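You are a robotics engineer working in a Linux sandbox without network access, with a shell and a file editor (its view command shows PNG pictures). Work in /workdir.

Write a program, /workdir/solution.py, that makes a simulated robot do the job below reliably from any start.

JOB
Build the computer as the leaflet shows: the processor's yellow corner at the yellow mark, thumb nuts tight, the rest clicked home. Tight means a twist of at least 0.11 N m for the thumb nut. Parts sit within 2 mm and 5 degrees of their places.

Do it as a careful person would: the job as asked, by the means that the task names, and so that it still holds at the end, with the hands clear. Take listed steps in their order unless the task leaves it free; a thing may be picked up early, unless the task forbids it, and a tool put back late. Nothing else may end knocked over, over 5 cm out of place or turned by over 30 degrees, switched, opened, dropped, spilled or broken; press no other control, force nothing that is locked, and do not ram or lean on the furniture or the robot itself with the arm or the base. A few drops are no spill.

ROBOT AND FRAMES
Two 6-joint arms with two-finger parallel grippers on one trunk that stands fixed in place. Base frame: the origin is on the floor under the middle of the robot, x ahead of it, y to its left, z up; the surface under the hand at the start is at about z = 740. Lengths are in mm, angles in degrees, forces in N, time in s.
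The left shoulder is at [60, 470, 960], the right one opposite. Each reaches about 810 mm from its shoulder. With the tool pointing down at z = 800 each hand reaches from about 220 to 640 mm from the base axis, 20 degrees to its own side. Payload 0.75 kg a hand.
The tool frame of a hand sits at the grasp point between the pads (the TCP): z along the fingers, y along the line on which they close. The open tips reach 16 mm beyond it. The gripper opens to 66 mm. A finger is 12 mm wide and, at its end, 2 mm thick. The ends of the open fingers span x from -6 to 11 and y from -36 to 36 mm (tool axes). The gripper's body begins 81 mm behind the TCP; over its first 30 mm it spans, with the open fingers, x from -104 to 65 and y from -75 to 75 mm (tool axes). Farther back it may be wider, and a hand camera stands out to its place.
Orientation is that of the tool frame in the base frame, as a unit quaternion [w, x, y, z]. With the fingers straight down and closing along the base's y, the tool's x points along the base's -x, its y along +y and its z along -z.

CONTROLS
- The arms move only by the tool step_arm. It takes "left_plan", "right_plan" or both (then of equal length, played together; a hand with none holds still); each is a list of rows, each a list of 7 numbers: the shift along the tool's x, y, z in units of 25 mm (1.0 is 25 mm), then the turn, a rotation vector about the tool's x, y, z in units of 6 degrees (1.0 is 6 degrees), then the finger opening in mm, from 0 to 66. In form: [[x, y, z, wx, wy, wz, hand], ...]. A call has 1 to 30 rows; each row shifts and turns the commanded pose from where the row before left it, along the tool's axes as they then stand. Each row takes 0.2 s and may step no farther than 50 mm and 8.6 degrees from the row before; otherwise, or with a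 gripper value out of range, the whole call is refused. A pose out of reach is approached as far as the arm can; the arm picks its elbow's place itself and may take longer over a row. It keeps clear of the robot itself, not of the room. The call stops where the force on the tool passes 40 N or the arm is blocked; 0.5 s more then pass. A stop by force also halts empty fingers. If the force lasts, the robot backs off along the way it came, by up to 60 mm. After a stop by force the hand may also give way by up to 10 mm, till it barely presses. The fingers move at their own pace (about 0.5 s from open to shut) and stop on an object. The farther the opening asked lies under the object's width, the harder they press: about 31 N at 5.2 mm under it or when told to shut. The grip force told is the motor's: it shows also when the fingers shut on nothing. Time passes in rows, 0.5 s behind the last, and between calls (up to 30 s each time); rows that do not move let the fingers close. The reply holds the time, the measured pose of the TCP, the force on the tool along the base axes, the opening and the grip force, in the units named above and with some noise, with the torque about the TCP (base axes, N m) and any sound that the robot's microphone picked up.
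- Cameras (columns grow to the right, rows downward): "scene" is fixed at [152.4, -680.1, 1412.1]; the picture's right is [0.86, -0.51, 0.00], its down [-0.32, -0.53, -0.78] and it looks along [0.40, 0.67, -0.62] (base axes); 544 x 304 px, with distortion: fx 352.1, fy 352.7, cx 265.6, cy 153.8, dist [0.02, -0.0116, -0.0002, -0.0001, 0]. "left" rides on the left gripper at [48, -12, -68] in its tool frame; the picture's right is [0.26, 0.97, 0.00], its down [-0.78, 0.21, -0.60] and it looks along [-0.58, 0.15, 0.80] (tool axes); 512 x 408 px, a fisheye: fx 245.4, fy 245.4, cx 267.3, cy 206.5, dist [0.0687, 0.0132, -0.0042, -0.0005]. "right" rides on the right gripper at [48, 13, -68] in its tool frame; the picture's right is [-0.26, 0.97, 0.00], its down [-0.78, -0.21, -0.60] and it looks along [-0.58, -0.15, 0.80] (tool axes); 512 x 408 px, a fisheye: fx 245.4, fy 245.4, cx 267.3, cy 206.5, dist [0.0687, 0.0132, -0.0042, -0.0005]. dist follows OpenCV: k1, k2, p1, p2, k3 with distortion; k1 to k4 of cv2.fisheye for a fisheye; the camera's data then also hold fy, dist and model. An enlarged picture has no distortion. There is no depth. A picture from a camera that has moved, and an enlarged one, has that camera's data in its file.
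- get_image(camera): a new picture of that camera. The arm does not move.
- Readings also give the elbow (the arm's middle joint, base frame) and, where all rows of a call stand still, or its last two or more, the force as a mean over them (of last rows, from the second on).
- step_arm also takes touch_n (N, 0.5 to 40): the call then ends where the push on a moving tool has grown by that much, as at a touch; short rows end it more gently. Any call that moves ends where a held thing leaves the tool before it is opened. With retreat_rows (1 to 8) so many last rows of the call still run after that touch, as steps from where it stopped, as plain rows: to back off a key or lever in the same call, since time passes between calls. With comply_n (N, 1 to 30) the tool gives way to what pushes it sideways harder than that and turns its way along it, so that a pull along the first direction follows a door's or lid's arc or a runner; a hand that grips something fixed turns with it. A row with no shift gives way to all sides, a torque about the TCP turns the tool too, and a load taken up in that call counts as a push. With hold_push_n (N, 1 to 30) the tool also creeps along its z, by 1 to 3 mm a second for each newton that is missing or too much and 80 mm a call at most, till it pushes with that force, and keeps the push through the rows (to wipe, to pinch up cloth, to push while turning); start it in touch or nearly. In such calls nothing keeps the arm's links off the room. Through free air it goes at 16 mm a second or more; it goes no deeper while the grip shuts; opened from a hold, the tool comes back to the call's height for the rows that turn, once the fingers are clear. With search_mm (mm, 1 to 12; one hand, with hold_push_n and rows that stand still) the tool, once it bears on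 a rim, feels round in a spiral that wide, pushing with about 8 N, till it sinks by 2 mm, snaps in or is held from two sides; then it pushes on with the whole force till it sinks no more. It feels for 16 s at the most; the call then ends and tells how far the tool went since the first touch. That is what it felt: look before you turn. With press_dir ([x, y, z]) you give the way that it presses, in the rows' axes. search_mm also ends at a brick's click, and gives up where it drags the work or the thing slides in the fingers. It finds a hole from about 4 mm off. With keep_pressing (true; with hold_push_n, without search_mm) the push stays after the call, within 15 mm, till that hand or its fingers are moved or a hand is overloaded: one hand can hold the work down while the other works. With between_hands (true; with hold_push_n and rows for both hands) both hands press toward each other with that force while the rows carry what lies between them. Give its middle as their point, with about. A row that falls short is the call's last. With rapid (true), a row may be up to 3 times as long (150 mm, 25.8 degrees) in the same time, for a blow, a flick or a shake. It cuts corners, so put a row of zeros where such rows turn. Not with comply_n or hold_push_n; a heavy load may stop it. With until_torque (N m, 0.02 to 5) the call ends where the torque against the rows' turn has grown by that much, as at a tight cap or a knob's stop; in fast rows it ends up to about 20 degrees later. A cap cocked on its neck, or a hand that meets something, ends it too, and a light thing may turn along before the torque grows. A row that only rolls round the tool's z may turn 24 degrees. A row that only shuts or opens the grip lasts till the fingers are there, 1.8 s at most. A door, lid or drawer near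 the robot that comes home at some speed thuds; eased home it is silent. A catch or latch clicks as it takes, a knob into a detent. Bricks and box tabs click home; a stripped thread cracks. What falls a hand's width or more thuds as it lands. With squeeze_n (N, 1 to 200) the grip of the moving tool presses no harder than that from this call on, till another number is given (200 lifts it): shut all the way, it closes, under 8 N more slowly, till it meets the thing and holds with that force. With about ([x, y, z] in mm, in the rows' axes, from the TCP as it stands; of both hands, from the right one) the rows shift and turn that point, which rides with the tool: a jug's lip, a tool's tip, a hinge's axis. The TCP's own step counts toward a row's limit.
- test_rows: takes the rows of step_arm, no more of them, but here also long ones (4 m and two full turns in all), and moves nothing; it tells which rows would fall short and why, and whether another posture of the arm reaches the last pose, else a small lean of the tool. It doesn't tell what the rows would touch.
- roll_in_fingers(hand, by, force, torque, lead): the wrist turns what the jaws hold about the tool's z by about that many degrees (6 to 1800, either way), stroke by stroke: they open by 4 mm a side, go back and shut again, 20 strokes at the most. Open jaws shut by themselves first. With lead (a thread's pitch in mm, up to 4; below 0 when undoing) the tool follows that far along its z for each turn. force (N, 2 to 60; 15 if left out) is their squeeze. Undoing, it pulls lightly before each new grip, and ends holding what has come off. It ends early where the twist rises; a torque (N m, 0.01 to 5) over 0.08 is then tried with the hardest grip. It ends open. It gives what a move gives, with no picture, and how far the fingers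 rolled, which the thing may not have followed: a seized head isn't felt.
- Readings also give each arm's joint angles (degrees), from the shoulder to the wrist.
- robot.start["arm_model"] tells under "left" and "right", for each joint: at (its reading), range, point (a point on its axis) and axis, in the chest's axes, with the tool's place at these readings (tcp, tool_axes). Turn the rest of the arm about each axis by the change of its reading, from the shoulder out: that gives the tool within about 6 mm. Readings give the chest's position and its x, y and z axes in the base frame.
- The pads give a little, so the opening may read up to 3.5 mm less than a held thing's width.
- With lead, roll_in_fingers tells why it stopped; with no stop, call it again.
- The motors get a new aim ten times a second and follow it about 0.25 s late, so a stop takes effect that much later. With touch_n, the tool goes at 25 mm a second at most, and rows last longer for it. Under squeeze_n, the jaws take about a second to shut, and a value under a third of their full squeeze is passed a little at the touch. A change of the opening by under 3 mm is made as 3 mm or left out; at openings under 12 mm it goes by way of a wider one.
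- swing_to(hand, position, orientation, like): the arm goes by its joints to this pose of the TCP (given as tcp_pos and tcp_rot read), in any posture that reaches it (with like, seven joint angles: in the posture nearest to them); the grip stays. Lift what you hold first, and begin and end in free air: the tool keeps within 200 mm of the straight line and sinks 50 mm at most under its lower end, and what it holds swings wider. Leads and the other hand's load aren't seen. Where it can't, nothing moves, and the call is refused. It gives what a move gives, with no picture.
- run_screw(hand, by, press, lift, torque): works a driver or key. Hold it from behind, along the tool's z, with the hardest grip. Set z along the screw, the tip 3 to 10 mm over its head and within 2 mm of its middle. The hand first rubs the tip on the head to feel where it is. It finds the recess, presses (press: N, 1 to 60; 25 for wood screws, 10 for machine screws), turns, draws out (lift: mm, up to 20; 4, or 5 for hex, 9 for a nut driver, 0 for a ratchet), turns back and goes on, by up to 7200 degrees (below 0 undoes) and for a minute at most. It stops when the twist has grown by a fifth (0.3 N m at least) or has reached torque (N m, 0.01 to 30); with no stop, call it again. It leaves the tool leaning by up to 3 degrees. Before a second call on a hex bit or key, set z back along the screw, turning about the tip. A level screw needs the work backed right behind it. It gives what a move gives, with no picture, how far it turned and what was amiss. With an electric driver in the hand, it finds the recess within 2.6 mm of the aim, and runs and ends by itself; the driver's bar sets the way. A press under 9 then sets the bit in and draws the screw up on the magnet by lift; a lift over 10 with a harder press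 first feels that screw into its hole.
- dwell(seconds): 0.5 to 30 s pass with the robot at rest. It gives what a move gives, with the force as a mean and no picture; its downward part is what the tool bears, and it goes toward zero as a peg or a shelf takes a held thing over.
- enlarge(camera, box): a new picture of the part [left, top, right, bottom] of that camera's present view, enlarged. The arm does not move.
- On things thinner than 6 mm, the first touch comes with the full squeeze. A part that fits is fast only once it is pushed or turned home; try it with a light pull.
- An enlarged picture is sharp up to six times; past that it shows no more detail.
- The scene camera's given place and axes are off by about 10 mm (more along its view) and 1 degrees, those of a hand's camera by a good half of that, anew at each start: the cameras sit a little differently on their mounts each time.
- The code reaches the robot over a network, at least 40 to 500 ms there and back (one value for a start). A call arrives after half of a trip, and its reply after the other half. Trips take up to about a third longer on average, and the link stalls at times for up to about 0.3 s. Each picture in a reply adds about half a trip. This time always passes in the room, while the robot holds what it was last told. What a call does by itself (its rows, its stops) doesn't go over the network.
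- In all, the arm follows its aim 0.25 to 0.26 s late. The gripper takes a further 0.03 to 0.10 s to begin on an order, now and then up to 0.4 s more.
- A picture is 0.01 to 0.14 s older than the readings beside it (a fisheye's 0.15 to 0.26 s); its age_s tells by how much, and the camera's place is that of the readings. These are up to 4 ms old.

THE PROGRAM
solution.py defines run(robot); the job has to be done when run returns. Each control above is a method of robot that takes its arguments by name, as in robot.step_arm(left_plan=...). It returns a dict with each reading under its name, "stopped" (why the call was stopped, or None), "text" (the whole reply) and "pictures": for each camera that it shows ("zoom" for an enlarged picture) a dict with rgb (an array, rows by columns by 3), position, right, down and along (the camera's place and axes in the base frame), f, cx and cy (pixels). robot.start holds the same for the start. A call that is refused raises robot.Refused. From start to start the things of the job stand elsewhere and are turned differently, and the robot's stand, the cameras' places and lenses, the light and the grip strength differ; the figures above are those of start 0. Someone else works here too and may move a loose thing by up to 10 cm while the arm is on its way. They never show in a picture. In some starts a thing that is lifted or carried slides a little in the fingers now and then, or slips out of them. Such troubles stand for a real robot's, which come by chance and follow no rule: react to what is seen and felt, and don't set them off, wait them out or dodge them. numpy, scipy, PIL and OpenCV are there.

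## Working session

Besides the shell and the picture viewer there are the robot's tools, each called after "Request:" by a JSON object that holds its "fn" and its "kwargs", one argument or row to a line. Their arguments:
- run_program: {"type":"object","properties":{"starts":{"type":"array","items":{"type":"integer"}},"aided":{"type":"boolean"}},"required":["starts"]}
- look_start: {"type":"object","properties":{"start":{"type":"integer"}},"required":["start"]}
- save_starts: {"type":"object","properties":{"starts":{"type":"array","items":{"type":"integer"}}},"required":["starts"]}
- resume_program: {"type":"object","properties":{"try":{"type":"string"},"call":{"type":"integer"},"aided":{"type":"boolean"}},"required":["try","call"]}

Start 0 reads:
time_s: 0.0
left_tcp_pos: [339.7, 96.8, 985.9]
left_tcp_rot: [-0.007, 0.002, 1.0, 0.01]
left_force: [0.0, -0.1, 0.0]
left_moment: [0.03, 0.03, 0.02]
left_grip_width: 66.1
left_grasp_force: 0.0
left_joint angles: [53.2, 23.1, 0.0, 72.1, 0.0, 86.2, 52.9]
left_elbow: [163.0, 332.0, 1213.0]
right_tcp_pos: [385.3, -260.2, 1021.0]
right_tcp_rot: [-0.009, -0.002, 1.0, -0.006]
right_force: [0.0, -0.3, -0.2]
right_moment: [-0.01, 0.0, 0.01]
right_grip_width: 66.1
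right_grasp_force: 0.1
right_joint angles: [32.9, 6.5, 0.0, 89.3, -0.1, 85.5, 32.6]
right_elbow: [138.1, -418.8, 1250.9]
chest position: [0.2, -0.0, 960.1]
chest axes: [[1.0, 0.0, 0.0], [0.0, 1.0, 0.0], [0.0, 0.0, 1.0]]
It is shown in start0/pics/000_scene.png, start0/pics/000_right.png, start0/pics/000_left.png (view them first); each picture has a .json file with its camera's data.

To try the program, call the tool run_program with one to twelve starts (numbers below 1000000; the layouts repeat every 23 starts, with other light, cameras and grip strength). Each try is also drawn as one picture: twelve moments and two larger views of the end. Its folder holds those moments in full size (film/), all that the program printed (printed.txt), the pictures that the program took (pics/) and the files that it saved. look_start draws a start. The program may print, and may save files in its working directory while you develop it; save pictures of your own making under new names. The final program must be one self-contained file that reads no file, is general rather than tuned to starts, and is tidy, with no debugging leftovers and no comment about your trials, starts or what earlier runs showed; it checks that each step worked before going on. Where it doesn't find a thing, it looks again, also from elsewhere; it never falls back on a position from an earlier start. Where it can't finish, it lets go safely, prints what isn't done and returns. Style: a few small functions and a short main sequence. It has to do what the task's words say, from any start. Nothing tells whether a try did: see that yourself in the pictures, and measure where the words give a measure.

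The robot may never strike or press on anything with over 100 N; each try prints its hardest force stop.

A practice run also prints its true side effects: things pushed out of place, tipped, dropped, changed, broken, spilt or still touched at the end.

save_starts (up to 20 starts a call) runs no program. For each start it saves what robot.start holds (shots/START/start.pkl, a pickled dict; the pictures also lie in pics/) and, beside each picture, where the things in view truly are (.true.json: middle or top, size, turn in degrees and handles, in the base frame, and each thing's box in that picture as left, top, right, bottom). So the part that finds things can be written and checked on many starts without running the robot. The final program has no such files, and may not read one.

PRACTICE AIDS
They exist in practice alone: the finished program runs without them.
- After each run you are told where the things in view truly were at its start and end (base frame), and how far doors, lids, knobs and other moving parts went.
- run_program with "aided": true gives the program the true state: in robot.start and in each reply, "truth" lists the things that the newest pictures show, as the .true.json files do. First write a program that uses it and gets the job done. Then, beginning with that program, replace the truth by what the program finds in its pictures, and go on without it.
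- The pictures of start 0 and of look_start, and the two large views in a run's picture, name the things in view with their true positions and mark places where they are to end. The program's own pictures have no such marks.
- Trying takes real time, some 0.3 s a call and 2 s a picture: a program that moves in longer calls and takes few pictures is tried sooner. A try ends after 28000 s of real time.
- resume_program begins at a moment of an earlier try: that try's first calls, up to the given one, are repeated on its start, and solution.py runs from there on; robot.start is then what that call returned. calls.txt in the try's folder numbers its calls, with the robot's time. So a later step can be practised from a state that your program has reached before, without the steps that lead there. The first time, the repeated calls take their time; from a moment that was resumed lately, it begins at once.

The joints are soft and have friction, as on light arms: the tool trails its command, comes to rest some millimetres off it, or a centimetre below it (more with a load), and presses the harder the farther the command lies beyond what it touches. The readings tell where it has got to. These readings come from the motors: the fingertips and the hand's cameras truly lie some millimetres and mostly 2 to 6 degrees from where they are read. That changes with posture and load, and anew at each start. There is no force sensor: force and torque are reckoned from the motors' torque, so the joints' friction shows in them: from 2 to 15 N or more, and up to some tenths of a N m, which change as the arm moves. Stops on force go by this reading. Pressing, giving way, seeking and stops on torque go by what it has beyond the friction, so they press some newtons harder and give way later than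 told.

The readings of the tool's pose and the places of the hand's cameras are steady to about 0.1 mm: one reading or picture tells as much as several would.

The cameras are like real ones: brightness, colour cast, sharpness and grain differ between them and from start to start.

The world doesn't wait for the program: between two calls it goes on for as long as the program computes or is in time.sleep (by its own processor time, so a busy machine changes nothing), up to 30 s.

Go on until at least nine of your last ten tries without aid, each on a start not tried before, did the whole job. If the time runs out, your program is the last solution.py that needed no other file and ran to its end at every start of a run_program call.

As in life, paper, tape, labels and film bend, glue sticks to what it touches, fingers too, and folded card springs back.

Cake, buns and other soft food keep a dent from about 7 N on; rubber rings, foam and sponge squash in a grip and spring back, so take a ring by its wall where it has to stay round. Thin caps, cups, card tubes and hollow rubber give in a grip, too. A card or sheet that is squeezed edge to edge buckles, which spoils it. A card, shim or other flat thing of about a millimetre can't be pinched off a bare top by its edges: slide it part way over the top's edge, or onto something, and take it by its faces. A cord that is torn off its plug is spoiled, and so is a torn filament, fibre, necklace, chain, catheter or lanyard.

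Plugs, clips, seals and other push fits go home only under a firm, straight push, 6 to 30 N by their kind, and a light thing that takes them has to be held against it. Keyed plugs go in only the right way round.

```bash
cd /workdir; ls -laR . | head -50; cat start0/pics/*.json; nproc; free -g; python3 -c "import cv2, numpy, scipy; print(cv2.__version__, numpy.__version__, scipy.__version__)"
```

```text
.:
total 16
drwxr-xr-x  4 agent agent 4096 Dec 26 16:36 .
drwxr-xr-x 22 root  root  4096 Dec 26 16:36 ..
drwxr-xr-x  2 agent agent 4096 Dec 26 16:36 pics
drwxr-xr-x  3 agent agent 4096 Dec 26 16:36 start0

./pics:
total 8
drwxr-xr-x 2 agent agent 4096 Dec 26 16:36 .
drwxr-xr-x 4 agent agent 4096 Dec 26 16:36 ..

./start0:
total 12
drwxr-xr-x 3 agent agent 4096 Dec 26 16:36 .
drwxr-xr-x 4 agent agent 4096 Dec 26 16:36 ..
drwxr-xr-x 2 agent agent 4096 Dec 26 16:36 pics

./start0/pics:
total 928
drwxr-xr-x 2 agent agent   4096 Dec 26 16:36 .
drwxr-xr-x 3 agent agent   4096 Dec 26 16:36 ..
-rw-r--r-- 1 agent agent    271 Jan  1  1970 000_left.json
-rw-r--r-- 1 agent agent 354523 Jan  1  1970 000_left.png
-rw-r--r-- 1 agent agent    275 Jan  1  1970 000_right.json
-rw-r--r-- 1 agent agent 322375 Jan  1  1970 000_right.png
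-rw-r--r-- 1 agent agent    274 Jan  1  1970 000_scene.json
-rw-r--r-- 1 agent agent 246349 Jan  1  1970 000_scene.png
{"position": [293.8, 83.6, 1054.6], "right": [-0.2525, 0.9674, 0.0222], "down": [0.7835, 0.191, 0.5913], "along": [0.5678, 0.1667, -0.8061], "f": 245.4, "cx": 267.3, "cy": 206.5, "fy": 245.4, "dist": [0.0687, 0.0132, -0.0042, -0.0005], "model": "fisheye", "age_s": 0.212}{"position": [338.8, -246.6, 1090.2], "right": [0.2519, 0.9677, -0.015], "down": [0.7859, -0.1955, 0.5866], "along": [0.5647, -0.1595, -0.8097], "f": 245.4, "cx": 267.3, "cy": 206.5, "fy": 245.4, "dist": [0.0687, 0.0132, -0.0042, -0.0005], "model": "fisheye", "age_s": 0.207}{"position": [152.4, -680.1, 1412.1], "right": [0.8596, -0.511, 0.0], "down": [-0.3167, -0.5327, -0.7849], "along": [0.4011, 0.6746, -0.6197], "f": 352.1, "cx": 265.6, "cy": 153.8, "fy": 352.7, "dist": [0.02, -0.0116, -0.0002, -0.0001, 0], "model": "radial", "age_s": 0.044}2
               total        used        free      shared  buff/cache   available
Mem:               3           0           3           0           0           3
Swap:              0           0           0
4.12.0 2.3.5 1.16.1
```

View /workdir/start0/pics/000_scene.png

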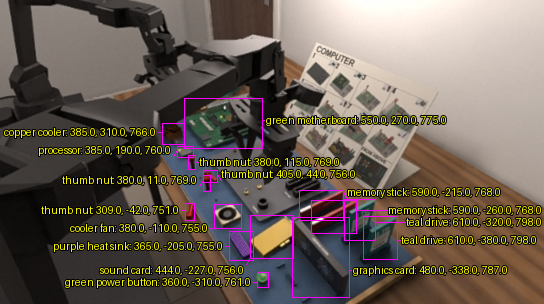

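View /workdir/start0/pics/000_right.png

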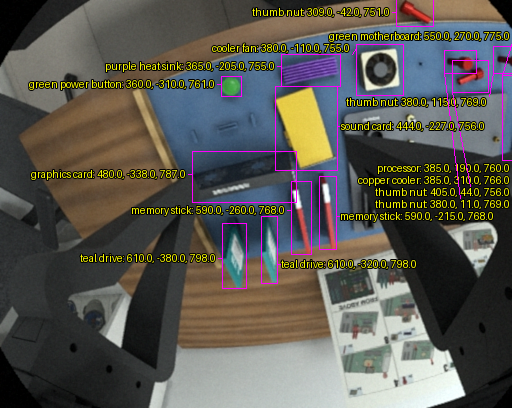

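View /workdir/start0/pics/000_left.png

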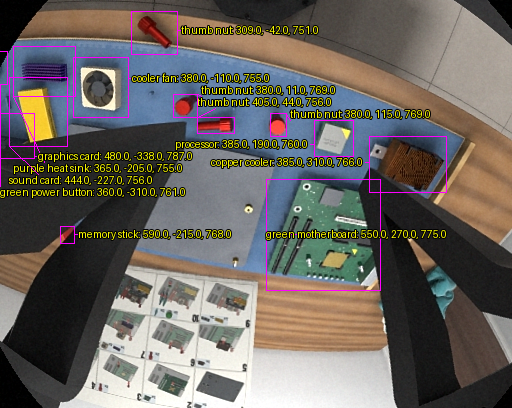

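Request:
{"fn": "save_starts", "kwargs": {
  "starts": [0,1,2,3,4,5,6,7,8,9,10,11,12,13,14,15,16,17,18,19]
}}

```text
shots/0: start.pkl, pics/000_scene.true.json, pics/000_right.true.json, pics/000_left.true.json
shots/1: start.pkl, pics/000_scene.true.json, pics/000_right.true.json, pics/000_left.true.json
shots/2: start.pkl, pics/000_scene.true.json, pics/000_right.true.json, pics/000_left.true.json
shots/3: start.pkl, pics/000_scene.true.json, pics/000_right.true.json, pics/000_left.true.json
shots/4: start.pkl, pics/000_scene.true.json, pics/000_right.true.json, pics/000_left.true.json
shots/5: start.pkl, pics/000_scene.true.json, pics/000_right.true.json, pics/000_left.true.json
shots/6: start.pkl, pics/000_scene.true.json, pics/000_right.true.json, pics/000_left.true.json
shots/7: start.pkl, pics/000_scene.true.json, pics/000_right.true.json, pics/000_left.true.json
shots/8: start.pkl, pics/000_scene.true.json, pics/000_right.true.json, pics/000_left.true.json
shots/9: start.pkl, pics/000_scene.true.json, pics/000_right.true.json, pics/000_left.true.json
shots/10: start.pkl, pics/000_scene.true.json, pics/000_right.true.json, pics/000_left.true.json
shots/11: start.pkl, pics/000_scene.true.json, pics/000_right.true.json, pics/000_left.true.json
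shots/12: start.pkl, pics/000_scene.true.json, pics/000_right.true.json, pics/000_left.true.json
shots/13: start.pkl, pics/000_scene.true.json, pics/000_right.true.json, pics/000_left.true.json
shots/14: start.pkl, pics/000_scene.true.json, pics/000_right.true.json, pics/000_left.true.json
shots/15: start.pkl, pics/000_scene.true.json, pics/000_right.true.json, pics/000_left.true.json
shots/16: start.pkl, pics/000_scene.true.json, pics/000_right.true.json, pics/000_left.true.json
shots/17: start.pkl, pics/000_scene.true.json, pics/000_right.true.json, pics/000_left.true.json
shots/18: start.pkl, pics/000_scene.true.json, pics/000_right.true.json, pics/000_left.true.json
shots/19: start.pkl, pics/000_scene.true.json, pics/000_right.true.json, pics/000_left.true.json
```

Request:
{"fn": "look_start", "kwargs": {
  "start": 1
}}

```text
time_s: 0.0
left_tcp_pos: [339.1, 99.6, 1020.1]
left_tcp_rot: [-0.007, 0.002, 1.0, 0.01]
left_force: [0.3, -0.4, -0.1]
left_moment: [0.03, -0.02, -0.02]
left_grip_width: 65.9
left_grasp_force: 0.1
left_joint angles: [53.0, 22.2, 0.0, 67.0, 0.0, 92.2, 52.8]
left_elbow: [160.8, 335.0, 1215.1]
right_tcp_pos: [369.2, -249.1, 1080.6]
right_tcp_rot: [-0.008, -0.002, 1.0, -0.006]
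right_force: [0.0, 0.1, 0.4]
right_moment: [-0.03, 0.0, 0.03]
right_grip_width: 65.9
right_grasp_force: 0.1
right_joint angles: [35.6, 5.0, 0.0, 79.9, 0.0, 96.3, 35.3]
right_elbow: [129.0, -420.0, 1254.1]
chest position: [0.1, -0.0, 960.2]
chest axes: [[1.0, 0.0, 0.0], [0.0, 1.0, 0.0], [0.0, 0.0, 1.0]]
pictures: runs/002_start1/pics/000_scene.png, runs/002_start1/pics/000_right.png, runs/002_start1/pics/000_left.png
```

```bash
cd /workdir; ls shots/0 shots/0/pics; cat shots/0/pics/*.true.json; python3 -c "
import pickle
d=pickle.load(open('shots/0/start.pkl','rb'))
for k,v in d.items():
    if k=='pictures':
        for c,p in v.items(): print(c,{a:(b.shape if a=='rgb' else b) for a,b in p.items()})
    else: print(k,':',v)
"
```

```text
shots/0:
pics
start.pkl

shots/0/pics:
000_left.json
000_left.png
000_left.true.json
000_right.json
000_right.png
000_right.true.json
000_scene.json
000_scene.png
000_scene.true.json
{"time_s": 0.0, "things": [{"name": "green motherboard", "centre": [550.0, 270.0, 775.0], "size": [200.0, 200.0, 30.0], "yaw": -90.0, "tilt": 0, "foot_top_z": [760.0, 790.0], "box": [266, 179, 380, 290]}, {"name": "processor", "centre": [385.0, 190.0, 760.0], "size": [38.0, 38.0, 4.0], "yaw": -90.0, "tilt": 0, "foot_top_z": [758.0, 762.0], "box": [314, 120, 353, 156]}, {"name": "copper cooler", "centre": [385.0, 310.0, 766.0], "size": [120.0, 55.0, 37.0], "yaw": -90.0, "tilt": 0, "foot_top_z": [748.0, 785.0], "box": [369, 136, 446, 192]}, {"name": "thumb nut", "centre": [380.0, 115.0, 769.0], "size": [18.0, 18.0, 43.0], "yaw": -90.0, "tilt": 0, "foot_top_z": [748.0, 791.0], "box": [270, 113, 286, 136]}, {"name": "thumb nut", "centre": [405.0, 44.0, 756.0], "size": [18.0, 18.0, 43.0], "yaw": -73.0, "tilt": 84, "foot_top_z": [745.0, 767.0], "box": [197, 117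, 234, 133]}, {"name": "thumb nut", "centre": [380.0, 11.0, 769.0], "size": [18.0, 18.0, 43.0], "yaw": -90.0, "tilt": 0, "foot_top_z": [748.0, 791.0], "box": [173, 94, 197, 117]}, {"name": "thumb nut", "centre": [309.0, -42.0, 751.0], "size": [18.0, 18.0, 43.0], "yaw": -121.0, "tilt": 97, "foot_top_z": [740.0, 763.0], "box": [131, 11, 177, 54]}, {"name": "cooler fan", "centre": [380.0, -110.0, 755.0], "size": [50.0, 50.0, 15.0], "yaw": -90.0, "tilt": 0, "foot_top_z": [748.0, 763.0], "box": [73, 57, 128, 117]}, {"name": "purple heat sink", "centre": [365.0, -205.0, 755.0], "size": [72.0, 22.0, 14.0], "yaw": -90.0, "tilt": 0, "foot_top_z": [748.0, 762.0], "box": [13, 46, 75, 96]}, {"name": "memory stick", "centre": [590.0, -215.0, 768.0], "size": [7.0, 133.0, 36.0], "yaw": -90.0, "tilt": 0, "foot_top_z": [750.0, 786.0], "box": [60, 226, 74, 243]}, {"name": "memory stick", "centre": [590.0, -260.0, 768.0], "size": [7.0, 133.0, 36.0], "yaw": -90.0, "tilt": 0, "foot_top_z": [750.0, 786.0]}, {"name": "graphics card", "centre": [480.0, -338.0, 787.0], "size": [163.0, 18.0, 75.0], "yaw": -90.0, "tilt": 0, "foot_top_z": [750.0, 825.0], "box": [-37, 113, 34, 158]}, {"name": "sound card", "centre": [444.0, -227.0, 756.0], "size": [108.0, 18.0, 61.0], "yaw": -173.0, "tilt": 90, "foot_top_z": [745.0, 766.0], "box": [9, 77, 67, 146]}, {"name": "teal drive", "centre": [610.0, -320.0, 798.0], "size": [7.0, 70.0, 100.0], "yaw": -90.0, "tilt": 0, "foot_top_z": [748.0, 848.0]}, {"name": "teal drive", "centre": [610.0, -380.0, 798.0], "size": [7.0, 70.0, 100.0], "yaw": -90.0, "tilt": 0, "foot_top_z": [748.0, 848.0]}, {"name": "green power button", "centre": [360.0, -310.0, 761.0], "size": [24.0, 24.0, 26.0], "yaw": -90.0, "tilt": 0, "foot_top_z": [748.0, 774.0], "box": [-23, 51, 7, 84]}]}{"time_s":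 0.0, "things": [{"name": "green motherboard", "centre": [550.0, 270.0, 775.0], "size": [200.0, 200.0, 30.0], "yaw": -90.0, "tilt": 0, "foot_top_z": [760.0, 790.0], "box": [502, 75, 571, 160]}, {"name": "processor", "centre": [385.0, 190.0, 760.0], "size": [38.0, 38.0, 4.0], "yaw": -90.0, "tilt": 0, "foot_top_z": [758.0, 762.0], "box": [515, 40, 550, 84]}, {"name": "copper cooler", "centre": [385.0, 310.0, 766.0], "size": [120.0, 55.0, 37.0], "yaw": -90.0, "tilt": 0, "foot_top_z": [748.0, 785.0], "box": [547, 56, 555, 70]}, {"name": "thumb nut", "centre": [380.0, 115.0, 769.0], "size": [18.0, 18.0, 43.0], "yaw": -90.0, "tilt": 0, "foot_top_z": [748.0, 791.0], "box": [493, 46, 526, 73]}, {"name": "thumb nut", "centre": [405.0, 44.0, 756.0], "size": [18.0, 18.0, 43.0], "yaw": -73.0, "tilt": 84, "foot_top_z": [745.0, 767.0], "box": [452, 60, 488, 92]}, {"name": "thumb nut", "centre": [380.0, 11.0, 769.0], "size": [18.0, 18.0, 43.0], "yaw": -90.0, "tilt": 0, "foot_top_z": [748.0, 791.0], "box": [444, 50, 476, 73]}, {"name": "thumb nut", "centre": [309.0, -42.0, 751.0], "size": [18.0, 18.0, 43.0], "yaw": -121.0, "tilt": 97, "foot_top_z": [740.0, 763.0], "box": [396, -2, 433, 26]}, {"name": "cooler fan", "centre": [380.0, -110.0, 755.0], "size": [50.0, 50.0, 15.0], "yaw": -90.0, "tilt": 0, "foot_top_z": [748.0, 763.0], "box": [356, 44, 403, 95]}, {"name": "purple heat sink", "centre": [365.0, -205.0, 755.0], "size": [72.0, 22.0, 14.0], "yaw": -90.0, "tilt": 0, "foot_top_z": [748.0, 762.0], "box": [281, 54, 340, 86]}, {"name": "memory stick", "centre": [590.0, -215.0, 768.0], "size": [7.0, 133.0, 36.0], "yaw": -90.0, "tilt": 0, "foot_top_z": [750.0, 786.0], "box": [319, 176, 336, 249]}, {"name": "memory stick", "centre": [590.0, -260.0, 768.0], "size": [7.0, 133.0, 36.0], "yaw":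 -90.0, "tilt": 0, "foot_top_z": [750.0, 786.0], "box": [291, 181, 311, 254]}, {"name": "graphics card", "centre": [480.0, -338.0, 787.0], "size": [163.0, 18.0, 75.0], "yaw": -90.0, "tilt": 0, "foot_top_z": [750.0, 825.0], "box": [192, 151, 296, 202]}, {"name": "sound card", "centre": [444.0, -227.0, 756.0], "size": [108.0, 18.0, 61.0], "yaw": -173.0, "tilt": 90, "foot_top_z": [745.0, 766.0], "box": [275, 86, 337, 170]}, {"name": "teal drive", "centre": [610.0, -320.0, 798.0], "size": [7.0, 70.0, 100.0], "yaw": -90.0, "tilt": 0, "foot_top_z": [748.0, 848.0], "box": [261, 216, 277, 283]}, {"name": "teal drive", "centre": [610.0, -380.0, 798.0], "size": [7.0, 70.0, 100.0], "yaw": -90.0, "tilt": 0, "foot_top_z": [748.0, 848.0], "box": [222, 223, 246, 288]}, {"name": "green power button", "centre": [360.0, -310.0, 761.0], "size": [24.0, 24.0, 26.0], "yaw": -90.0, "tilt": 0, "foot_top_z": [748.0, 774.0], "box": [221, 76, 241, 96]}]}{"time_s": 0.0, "things": [{"name": "green motherboard", "centre": [550.0, 270.0, 775.0], "size": [200.0, 200.0, 30.0], "yaw": -90.0, "tilt": 0, "foot_top_z": [760.0, 790.0], "box": [184, 98, 262, 148]}, {"name": "processor", "centre": [385.0, 190.0, 760.0], "size": [38.0, 38.0, 4.0], "yaw": -90.0, "tilt": 0, "foot_top_z": [758.0, 762.0], "box": [177, 146, 193, 157]}, {"name": "copper cooler", "centre": [385.0, 310.0, 766.0], "size": [120.0, 55.0, 37.0], "yaw": -90.0, "tilt": 0, "foot_top_z": [748.0, 785.0], "box": [162, 123, 184, 144]}, {"name": "thumb nut", "centre": [380.0, 115.0, 769.0], "size": [18.0, 18.0, 43.0], "yaw": -90.0, "tilt": 0, "foot_top_z": [748.0, 791.0], "box": [188, 155, 195, 169]}, {"name": "thumb nut", "centre": [405.0, 44.0, 756.0], "size": [18.0, 18.0, 43.0], "yaw": -73.0, "tilt": 84, "foot_top_z": [745.0, 767.0], "box": [203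, 170, 217, 182]}, {"name": "thumb nut", "centre": [380.0, 11.0, 769.0], "size": [18.0, 18.0, 43.0], "yaw": -90.0, "tilt": 0, "foot_top_z": [748.0, 791.0], "box": [203, 175, 210, 191]}, {"name": "thumb nut", "centre": [309.0, -42.0, 751.0], "size": [18.0, 18.0, 43.0], "yaw": -121.0, "tilt": 97, "foot_top_z": [740.0, 763.0], "box": [185, 203, 194, 220]}, {"name": "cooler fan", "centre": [380.0, -110.0, 755.0], "size": [50.0, 50.0, 15.0], "yaw": -90.0, "tilt": 0, "foot_top_z": [748.0, 763.0], "box": [214, 204, 241, 228]}, {"name": "purple heat sink", "centre": [365.0, -205.0, 755.0], "size": [72.0, 22.0, 14.0], "yaw": -90.0, "tilt": 0, "foot_top_z": [748.0, 762.0], "box": [229, 231, 253, 260]}, {"name": "memory stick", "centre": [590.0, -215.0, 768.0], "size": [7.0, 133.0, 36.0], "yaw": -90.0, "tilt": 0, "foot_top_z": [750.0, 786.0], "box": [299, 190, 343, 220]}, {"name": "memory stick", "centre": [590.0, -260.0, 768.0], "size": [7.0, 133.0, 36.0], "yaw": -90.0, "tilt": 0, "foot_top_z": [750.0, 786.0], "box": [311, 200, 356, 233]}, {"name": "graphics card", "centre": [480.0, -338.0, 787.0], "size": [163.0, 18.0, 75.0], "yaw": -90.0, "tilt": 0, "foot_top_z": [750.0, 825.0], "box": [292, 217, 349, 297]}, {"name": "sound card", "centre": [444.0, -227.0, 756.0], "size": [108.0, 18.0, 61.0], "yaw": -173.0, "tilt": 90, "foot_top_z": [745.0, 766.0], "box": [250, 215, 293, 258]}, {"name": "teal drive", "centre": [610.0, -320.0, 798.0], "size": [7.0, 70.0, 100.0], "yaw": -90.0, "tilt": 0, "foot_top_z": [748.0, 848.0], "box": [344, 199, 375, 240]}, {"name": "teal drive", "centre": [610.0, -380.0, 798.0], "size": [7.0, 70.0, 100.0], "yaw": -90.0, "tilt": 0, "foot_top_z": [748.0, 848.0], "box": [363, 216, 397, 259]}, {"name": "green power button", "centre": [360.0, -310.0, 761.0], "size":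 [24.0, 24.0, 26.0], "yaw": -90.0, "tilt": 0, "foot_top_z": [748.0, 774.0], "box": [257, 272, 268, 287]}]}stopped : None
text : time_s: 0.0
left_tcp_pos: [339.7, 96.8, 985.9]
left_tcp_rot: [-0.007, 0.002, 1.0, 0.01]
left_force: [0.0, -0.1, 0.0]
left_moment: [0.03, 0.03, 0.02]
left_grip_width: 66.1
left_grasp_force: 0.0
left_joint angles: [53.2, 23.1, 0.0, 72.1, 0.0, 86.2, 52.9]
left_elbow: [163.0, 332.0, 1213.0]
right_tcp_pos: [385.3, -260.2, 1021.0]
right_tcp_rot: [-0.009, -0.002, 1.0, -0.006]
right_force: [0.0, -0.3, -0.2]
right_moment: [-0.01, 0.0, 0.01]
right_grip_width: 66.1
right_grasp_force: 0.1
right_joint angles: [32.9, 6.5, 0.0, 89.3, -0.1, 85.5, 32.6]
right_elbow: [138.1, -418.8, 1250.9]
chest position: [0.2, -0.0, 960.1]
chest axes: [[1.0, 0.0, 0.0], [0.0, 1.0, 0.0], [0.0, 0.0, 1.0]]
time_s : 0.0
left_tcp_pos : [339.7, 96.8, 985.9]
left_tcp_rot : [-0.007, 0.002, 1.0, 0.01]
left_force : [0.0, -0.1, 0.0]
left_moment : [0.03, 0.03, 0.02]
left_grip_width : 66.1
left_grasp_force : 0.0
left_joint angles : [53.2, 23.1, 0.0, 72.1, 0.0, 86.2, 52.9]
left_elbow : [163.0, 332.0, 1213.0]
right_tcp_pos : [385.3, -260.2, 1021.0]
right_tcp_rot : [-0.009, -0.002, 1.0, -0.006]
right_force : [0.0, -0.3, -0.2]
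right_moment : [-0.01, 0.0, 0.01]
right_grip_width : 66.1
right_grasp_force : 0.1
right_joint angles : [32.9, 6.5, 0.0, 89.3, -0.1, 85.5, 32.6]
right_elbow : [138.1, -418.8, 1250.9]
chest position : [0.2, -0.0, 960.1]
chest axes : [[1.0, 0.0, 0.0], [0.0, 1.0, 0.0], [0.0, 0.0, 1.0]]
scene {'position': array([ 152.4, -680.1, 1412.1]), 'right': array([ 0.8596, -0.511 ,  0.    ]), 'down': array([-0.3167, -0.5327, -0.7849]), 'along': array([ 0.4011,  0.6746, -0.6197]), 'f': 352.1, 'cx': 265.6, 'cy': 153.8, 'fy': 352.7, 'dist': array([ 0.02  , -0.0116, -0.0002, -0.0001,  0.    ]), 'model': 'radial', 'age_s': 0.044, 'rgb': (304, 544, 3)}
right {'position': array([ 338.8, -246.6, 1090.2]), 'right': array([ 0.2519,  0.9677, -0.015 ]), 'down': array([ 0.7859, -0.1955,  0.5866]), 'along': array([ 0.5647, -0.1595, -0.8097]), 'f': 245.4, 'cx': 267.3, 'cy': 206.5, 'fy': 245.4, 'dist': array([ 0.0687,  0.0132, -0.0042, -0.0005]), 'model': 'fisheye', 'age_s': 0.207, 'rgb': (408, 512, 3)}
left {'position': array([ 293.8,   83.6, 1054.6]), 'right': array([-0.2525,  0.9674,  0.0222]), 'down': array([0.7835, 0.191 , 0.5913]), 'along': array([ 0.5678,  0.1667, -0.8061]), 'f': 245.4, 'cx': 267.3, 'cy': 206.5, 'fy': 245.4, 'dist': array([ 0.0687,  0.0132, -0.0042, -0.0005]), 'model': 'fisheye', 'age_s': 0.212, 'rgb': (408, 512, 3)}
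arm_model : {'left': {'at': [53.15, 23.08, 0.0, 72.1, 0.04, 86.17, 52.88], 'range': [[-175.0, 175.0], [-104.0, 70.0], [0.0, 0.0], [2.0, 178.0], [-175.0, 175.0], [-105.0, 126.0], [-175.0, 175.0]], 'point': [[60.0, 470.0, -48.0], [60.0, 470.0, 0.0], [60.0, 470.0, 0.0], [163.4, 332.0, 252.6], [282.8, 172.6, 234.6], [342.6, 92.9, 225.5], [341.0, 94.9, 120.8]], 'axis': [[0.0, 0.0, -1.0], [0.8002, 0.5997, 0.0], [0.0, 0.0, 0.0], [0.8002, 0.5997, 0.0], [-0.5973, 0.7969, 0.0903], [0.8002, 0.5998, -0.0008], [0.0148, -0.0184, 0.9997]], 'slides': [False, False, False, False, False, False, False], 'tcp': [339.7, 96.6, 25.8], 'tool_axes': [[-0.9999, 0.0038, 0.014], [0.004, 0.9998, 0.0184], [-0.014, 0.0184, -0.9997]]}, 'right': {'at': [32.87, 6.5, 0.0, 89.34, -0.05, 85.45, 32.62], 'range': [[-175.0, 175.0], [-104.0, 70.0], [0.0, 0.0], [2.0, 178.0], [-175.0, 175.0], [-105.0, 126.0], [-175.0, 175.0]], 'point': [[60.0, -470.0, -48.1], [60.0, -470.0, 0.0], [60.0, -470.0, 0.0], [138.2, -419.5, 291.3], [305.3, -311.5, 271.0], [388.9, -257.5, 260.8], [387.0, -258.9, 156.1]], 'axis': [[0.0, 0.0, 1.0], [-0.5427, 0.84, 0.0], [0.0, 0.0, 0.0], [-0.5427, 0.84, 0.0], [0.8356, 0.5398, -0.1018], [-0.5427, 0.8399, -0.0009], [-0.0185, -0.013, -0.9997]], 'slides': [False, False, False, False, False, False, False], 'tcp': [385.3, -260.1, 61.1], 'tool_axes': [[-0.9998, -0.0034, 0.0178], [-0.0037, 0.9999, -0.013], [-0.0177, -0.013, -0.9998]]}}
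```

View /workdir/runs/002_start1/pics/000_scene.png

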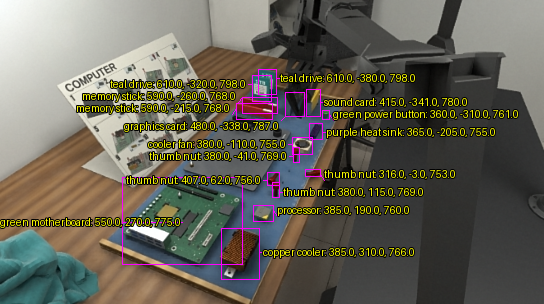

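Request:
{"fn": "save_starts", "kwargs": {
  "starts": [20,21,22,23,24,25,26,27,28,29,30,31,32,33,34,35,36,37,38,39]
}}

```text
shots/20: start.pkl, pics/000_scene.true.json, pics/000_right.true.json, pics/000_left.true.json
shots/21: start.pkl, pics/000_scene.true.json, pics/000_right.true.json, pics/000_left.true.json
shots/22: start.pkl, pics/000_scene.true.json, pics/000_right.true.json, pics/000_left.true.json
shots/23: start.pkl, pics/000_scene.true.json, pics/000_right.true.json, pics/000_left.true.json
shots/24: start.pkl, pics/000_scene.true.json, pics/000_right.true.json, pics/000_left.true.json
shots/25: start.pkl, pics/000_scene.true.json, pics/000_right.true.json, pics/000_left.true.json
shots/26: start.pkl, pics/000_scene.true.json, pics/000_right.true.json, pics/000_left.true.json
shots/27: start.pkl, pics/000_scene.true.json, pics/000_right.true.json, pics/000_left.true.json
shots/28: start.pkl, pics/000_scene.true.json, pics/000_right.true.json, pics/000_left.true.json
shots/29: start.pkl, pics/000_scene.true.json, pics/000_right.true.json, pics/000_left.true.json
shots/30: start.pkl, pics/000_scene.true.json, pics/000_right.true.json, pics/000_left.true.json
shots/31: start.pkl, pics/000_scene.true.json, pics/000_right.true.json, pics/000_left.true.json
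shots/32: start.pkl, pics/000_scene.true.json, pics/000_right.true.json, pics/000_left.true.json
shots/33: start.pkl, pics/000_scene.true.json, pics/000_right.true.json, pics/000_left.true.json
shots/34: start.pkl, pics/000_scene.true.json, pics/000_right.true.json, pics/000_left.true.json
shots/35: start.pkl, pics/000_scene.true.json, pics/000_right.true.json, pics/000_left.true.json
shots/36: start.pkl, pics/000_scene.true.json, pics/000_right.true.json, pics/000_left.true.json
shots/37: start.pkl, pics/000_scene.true.json, pics/000_right.true.json, pics/000_left.true.json
shots/38: start.pkl, pics/000_scene.true.json, pics/000_right.true.json, pics/000_left.true.json
shots/39: start.pkl, pics/000_scene.true.json, pics/000_right.true.json, pics/000_left.true.json
```

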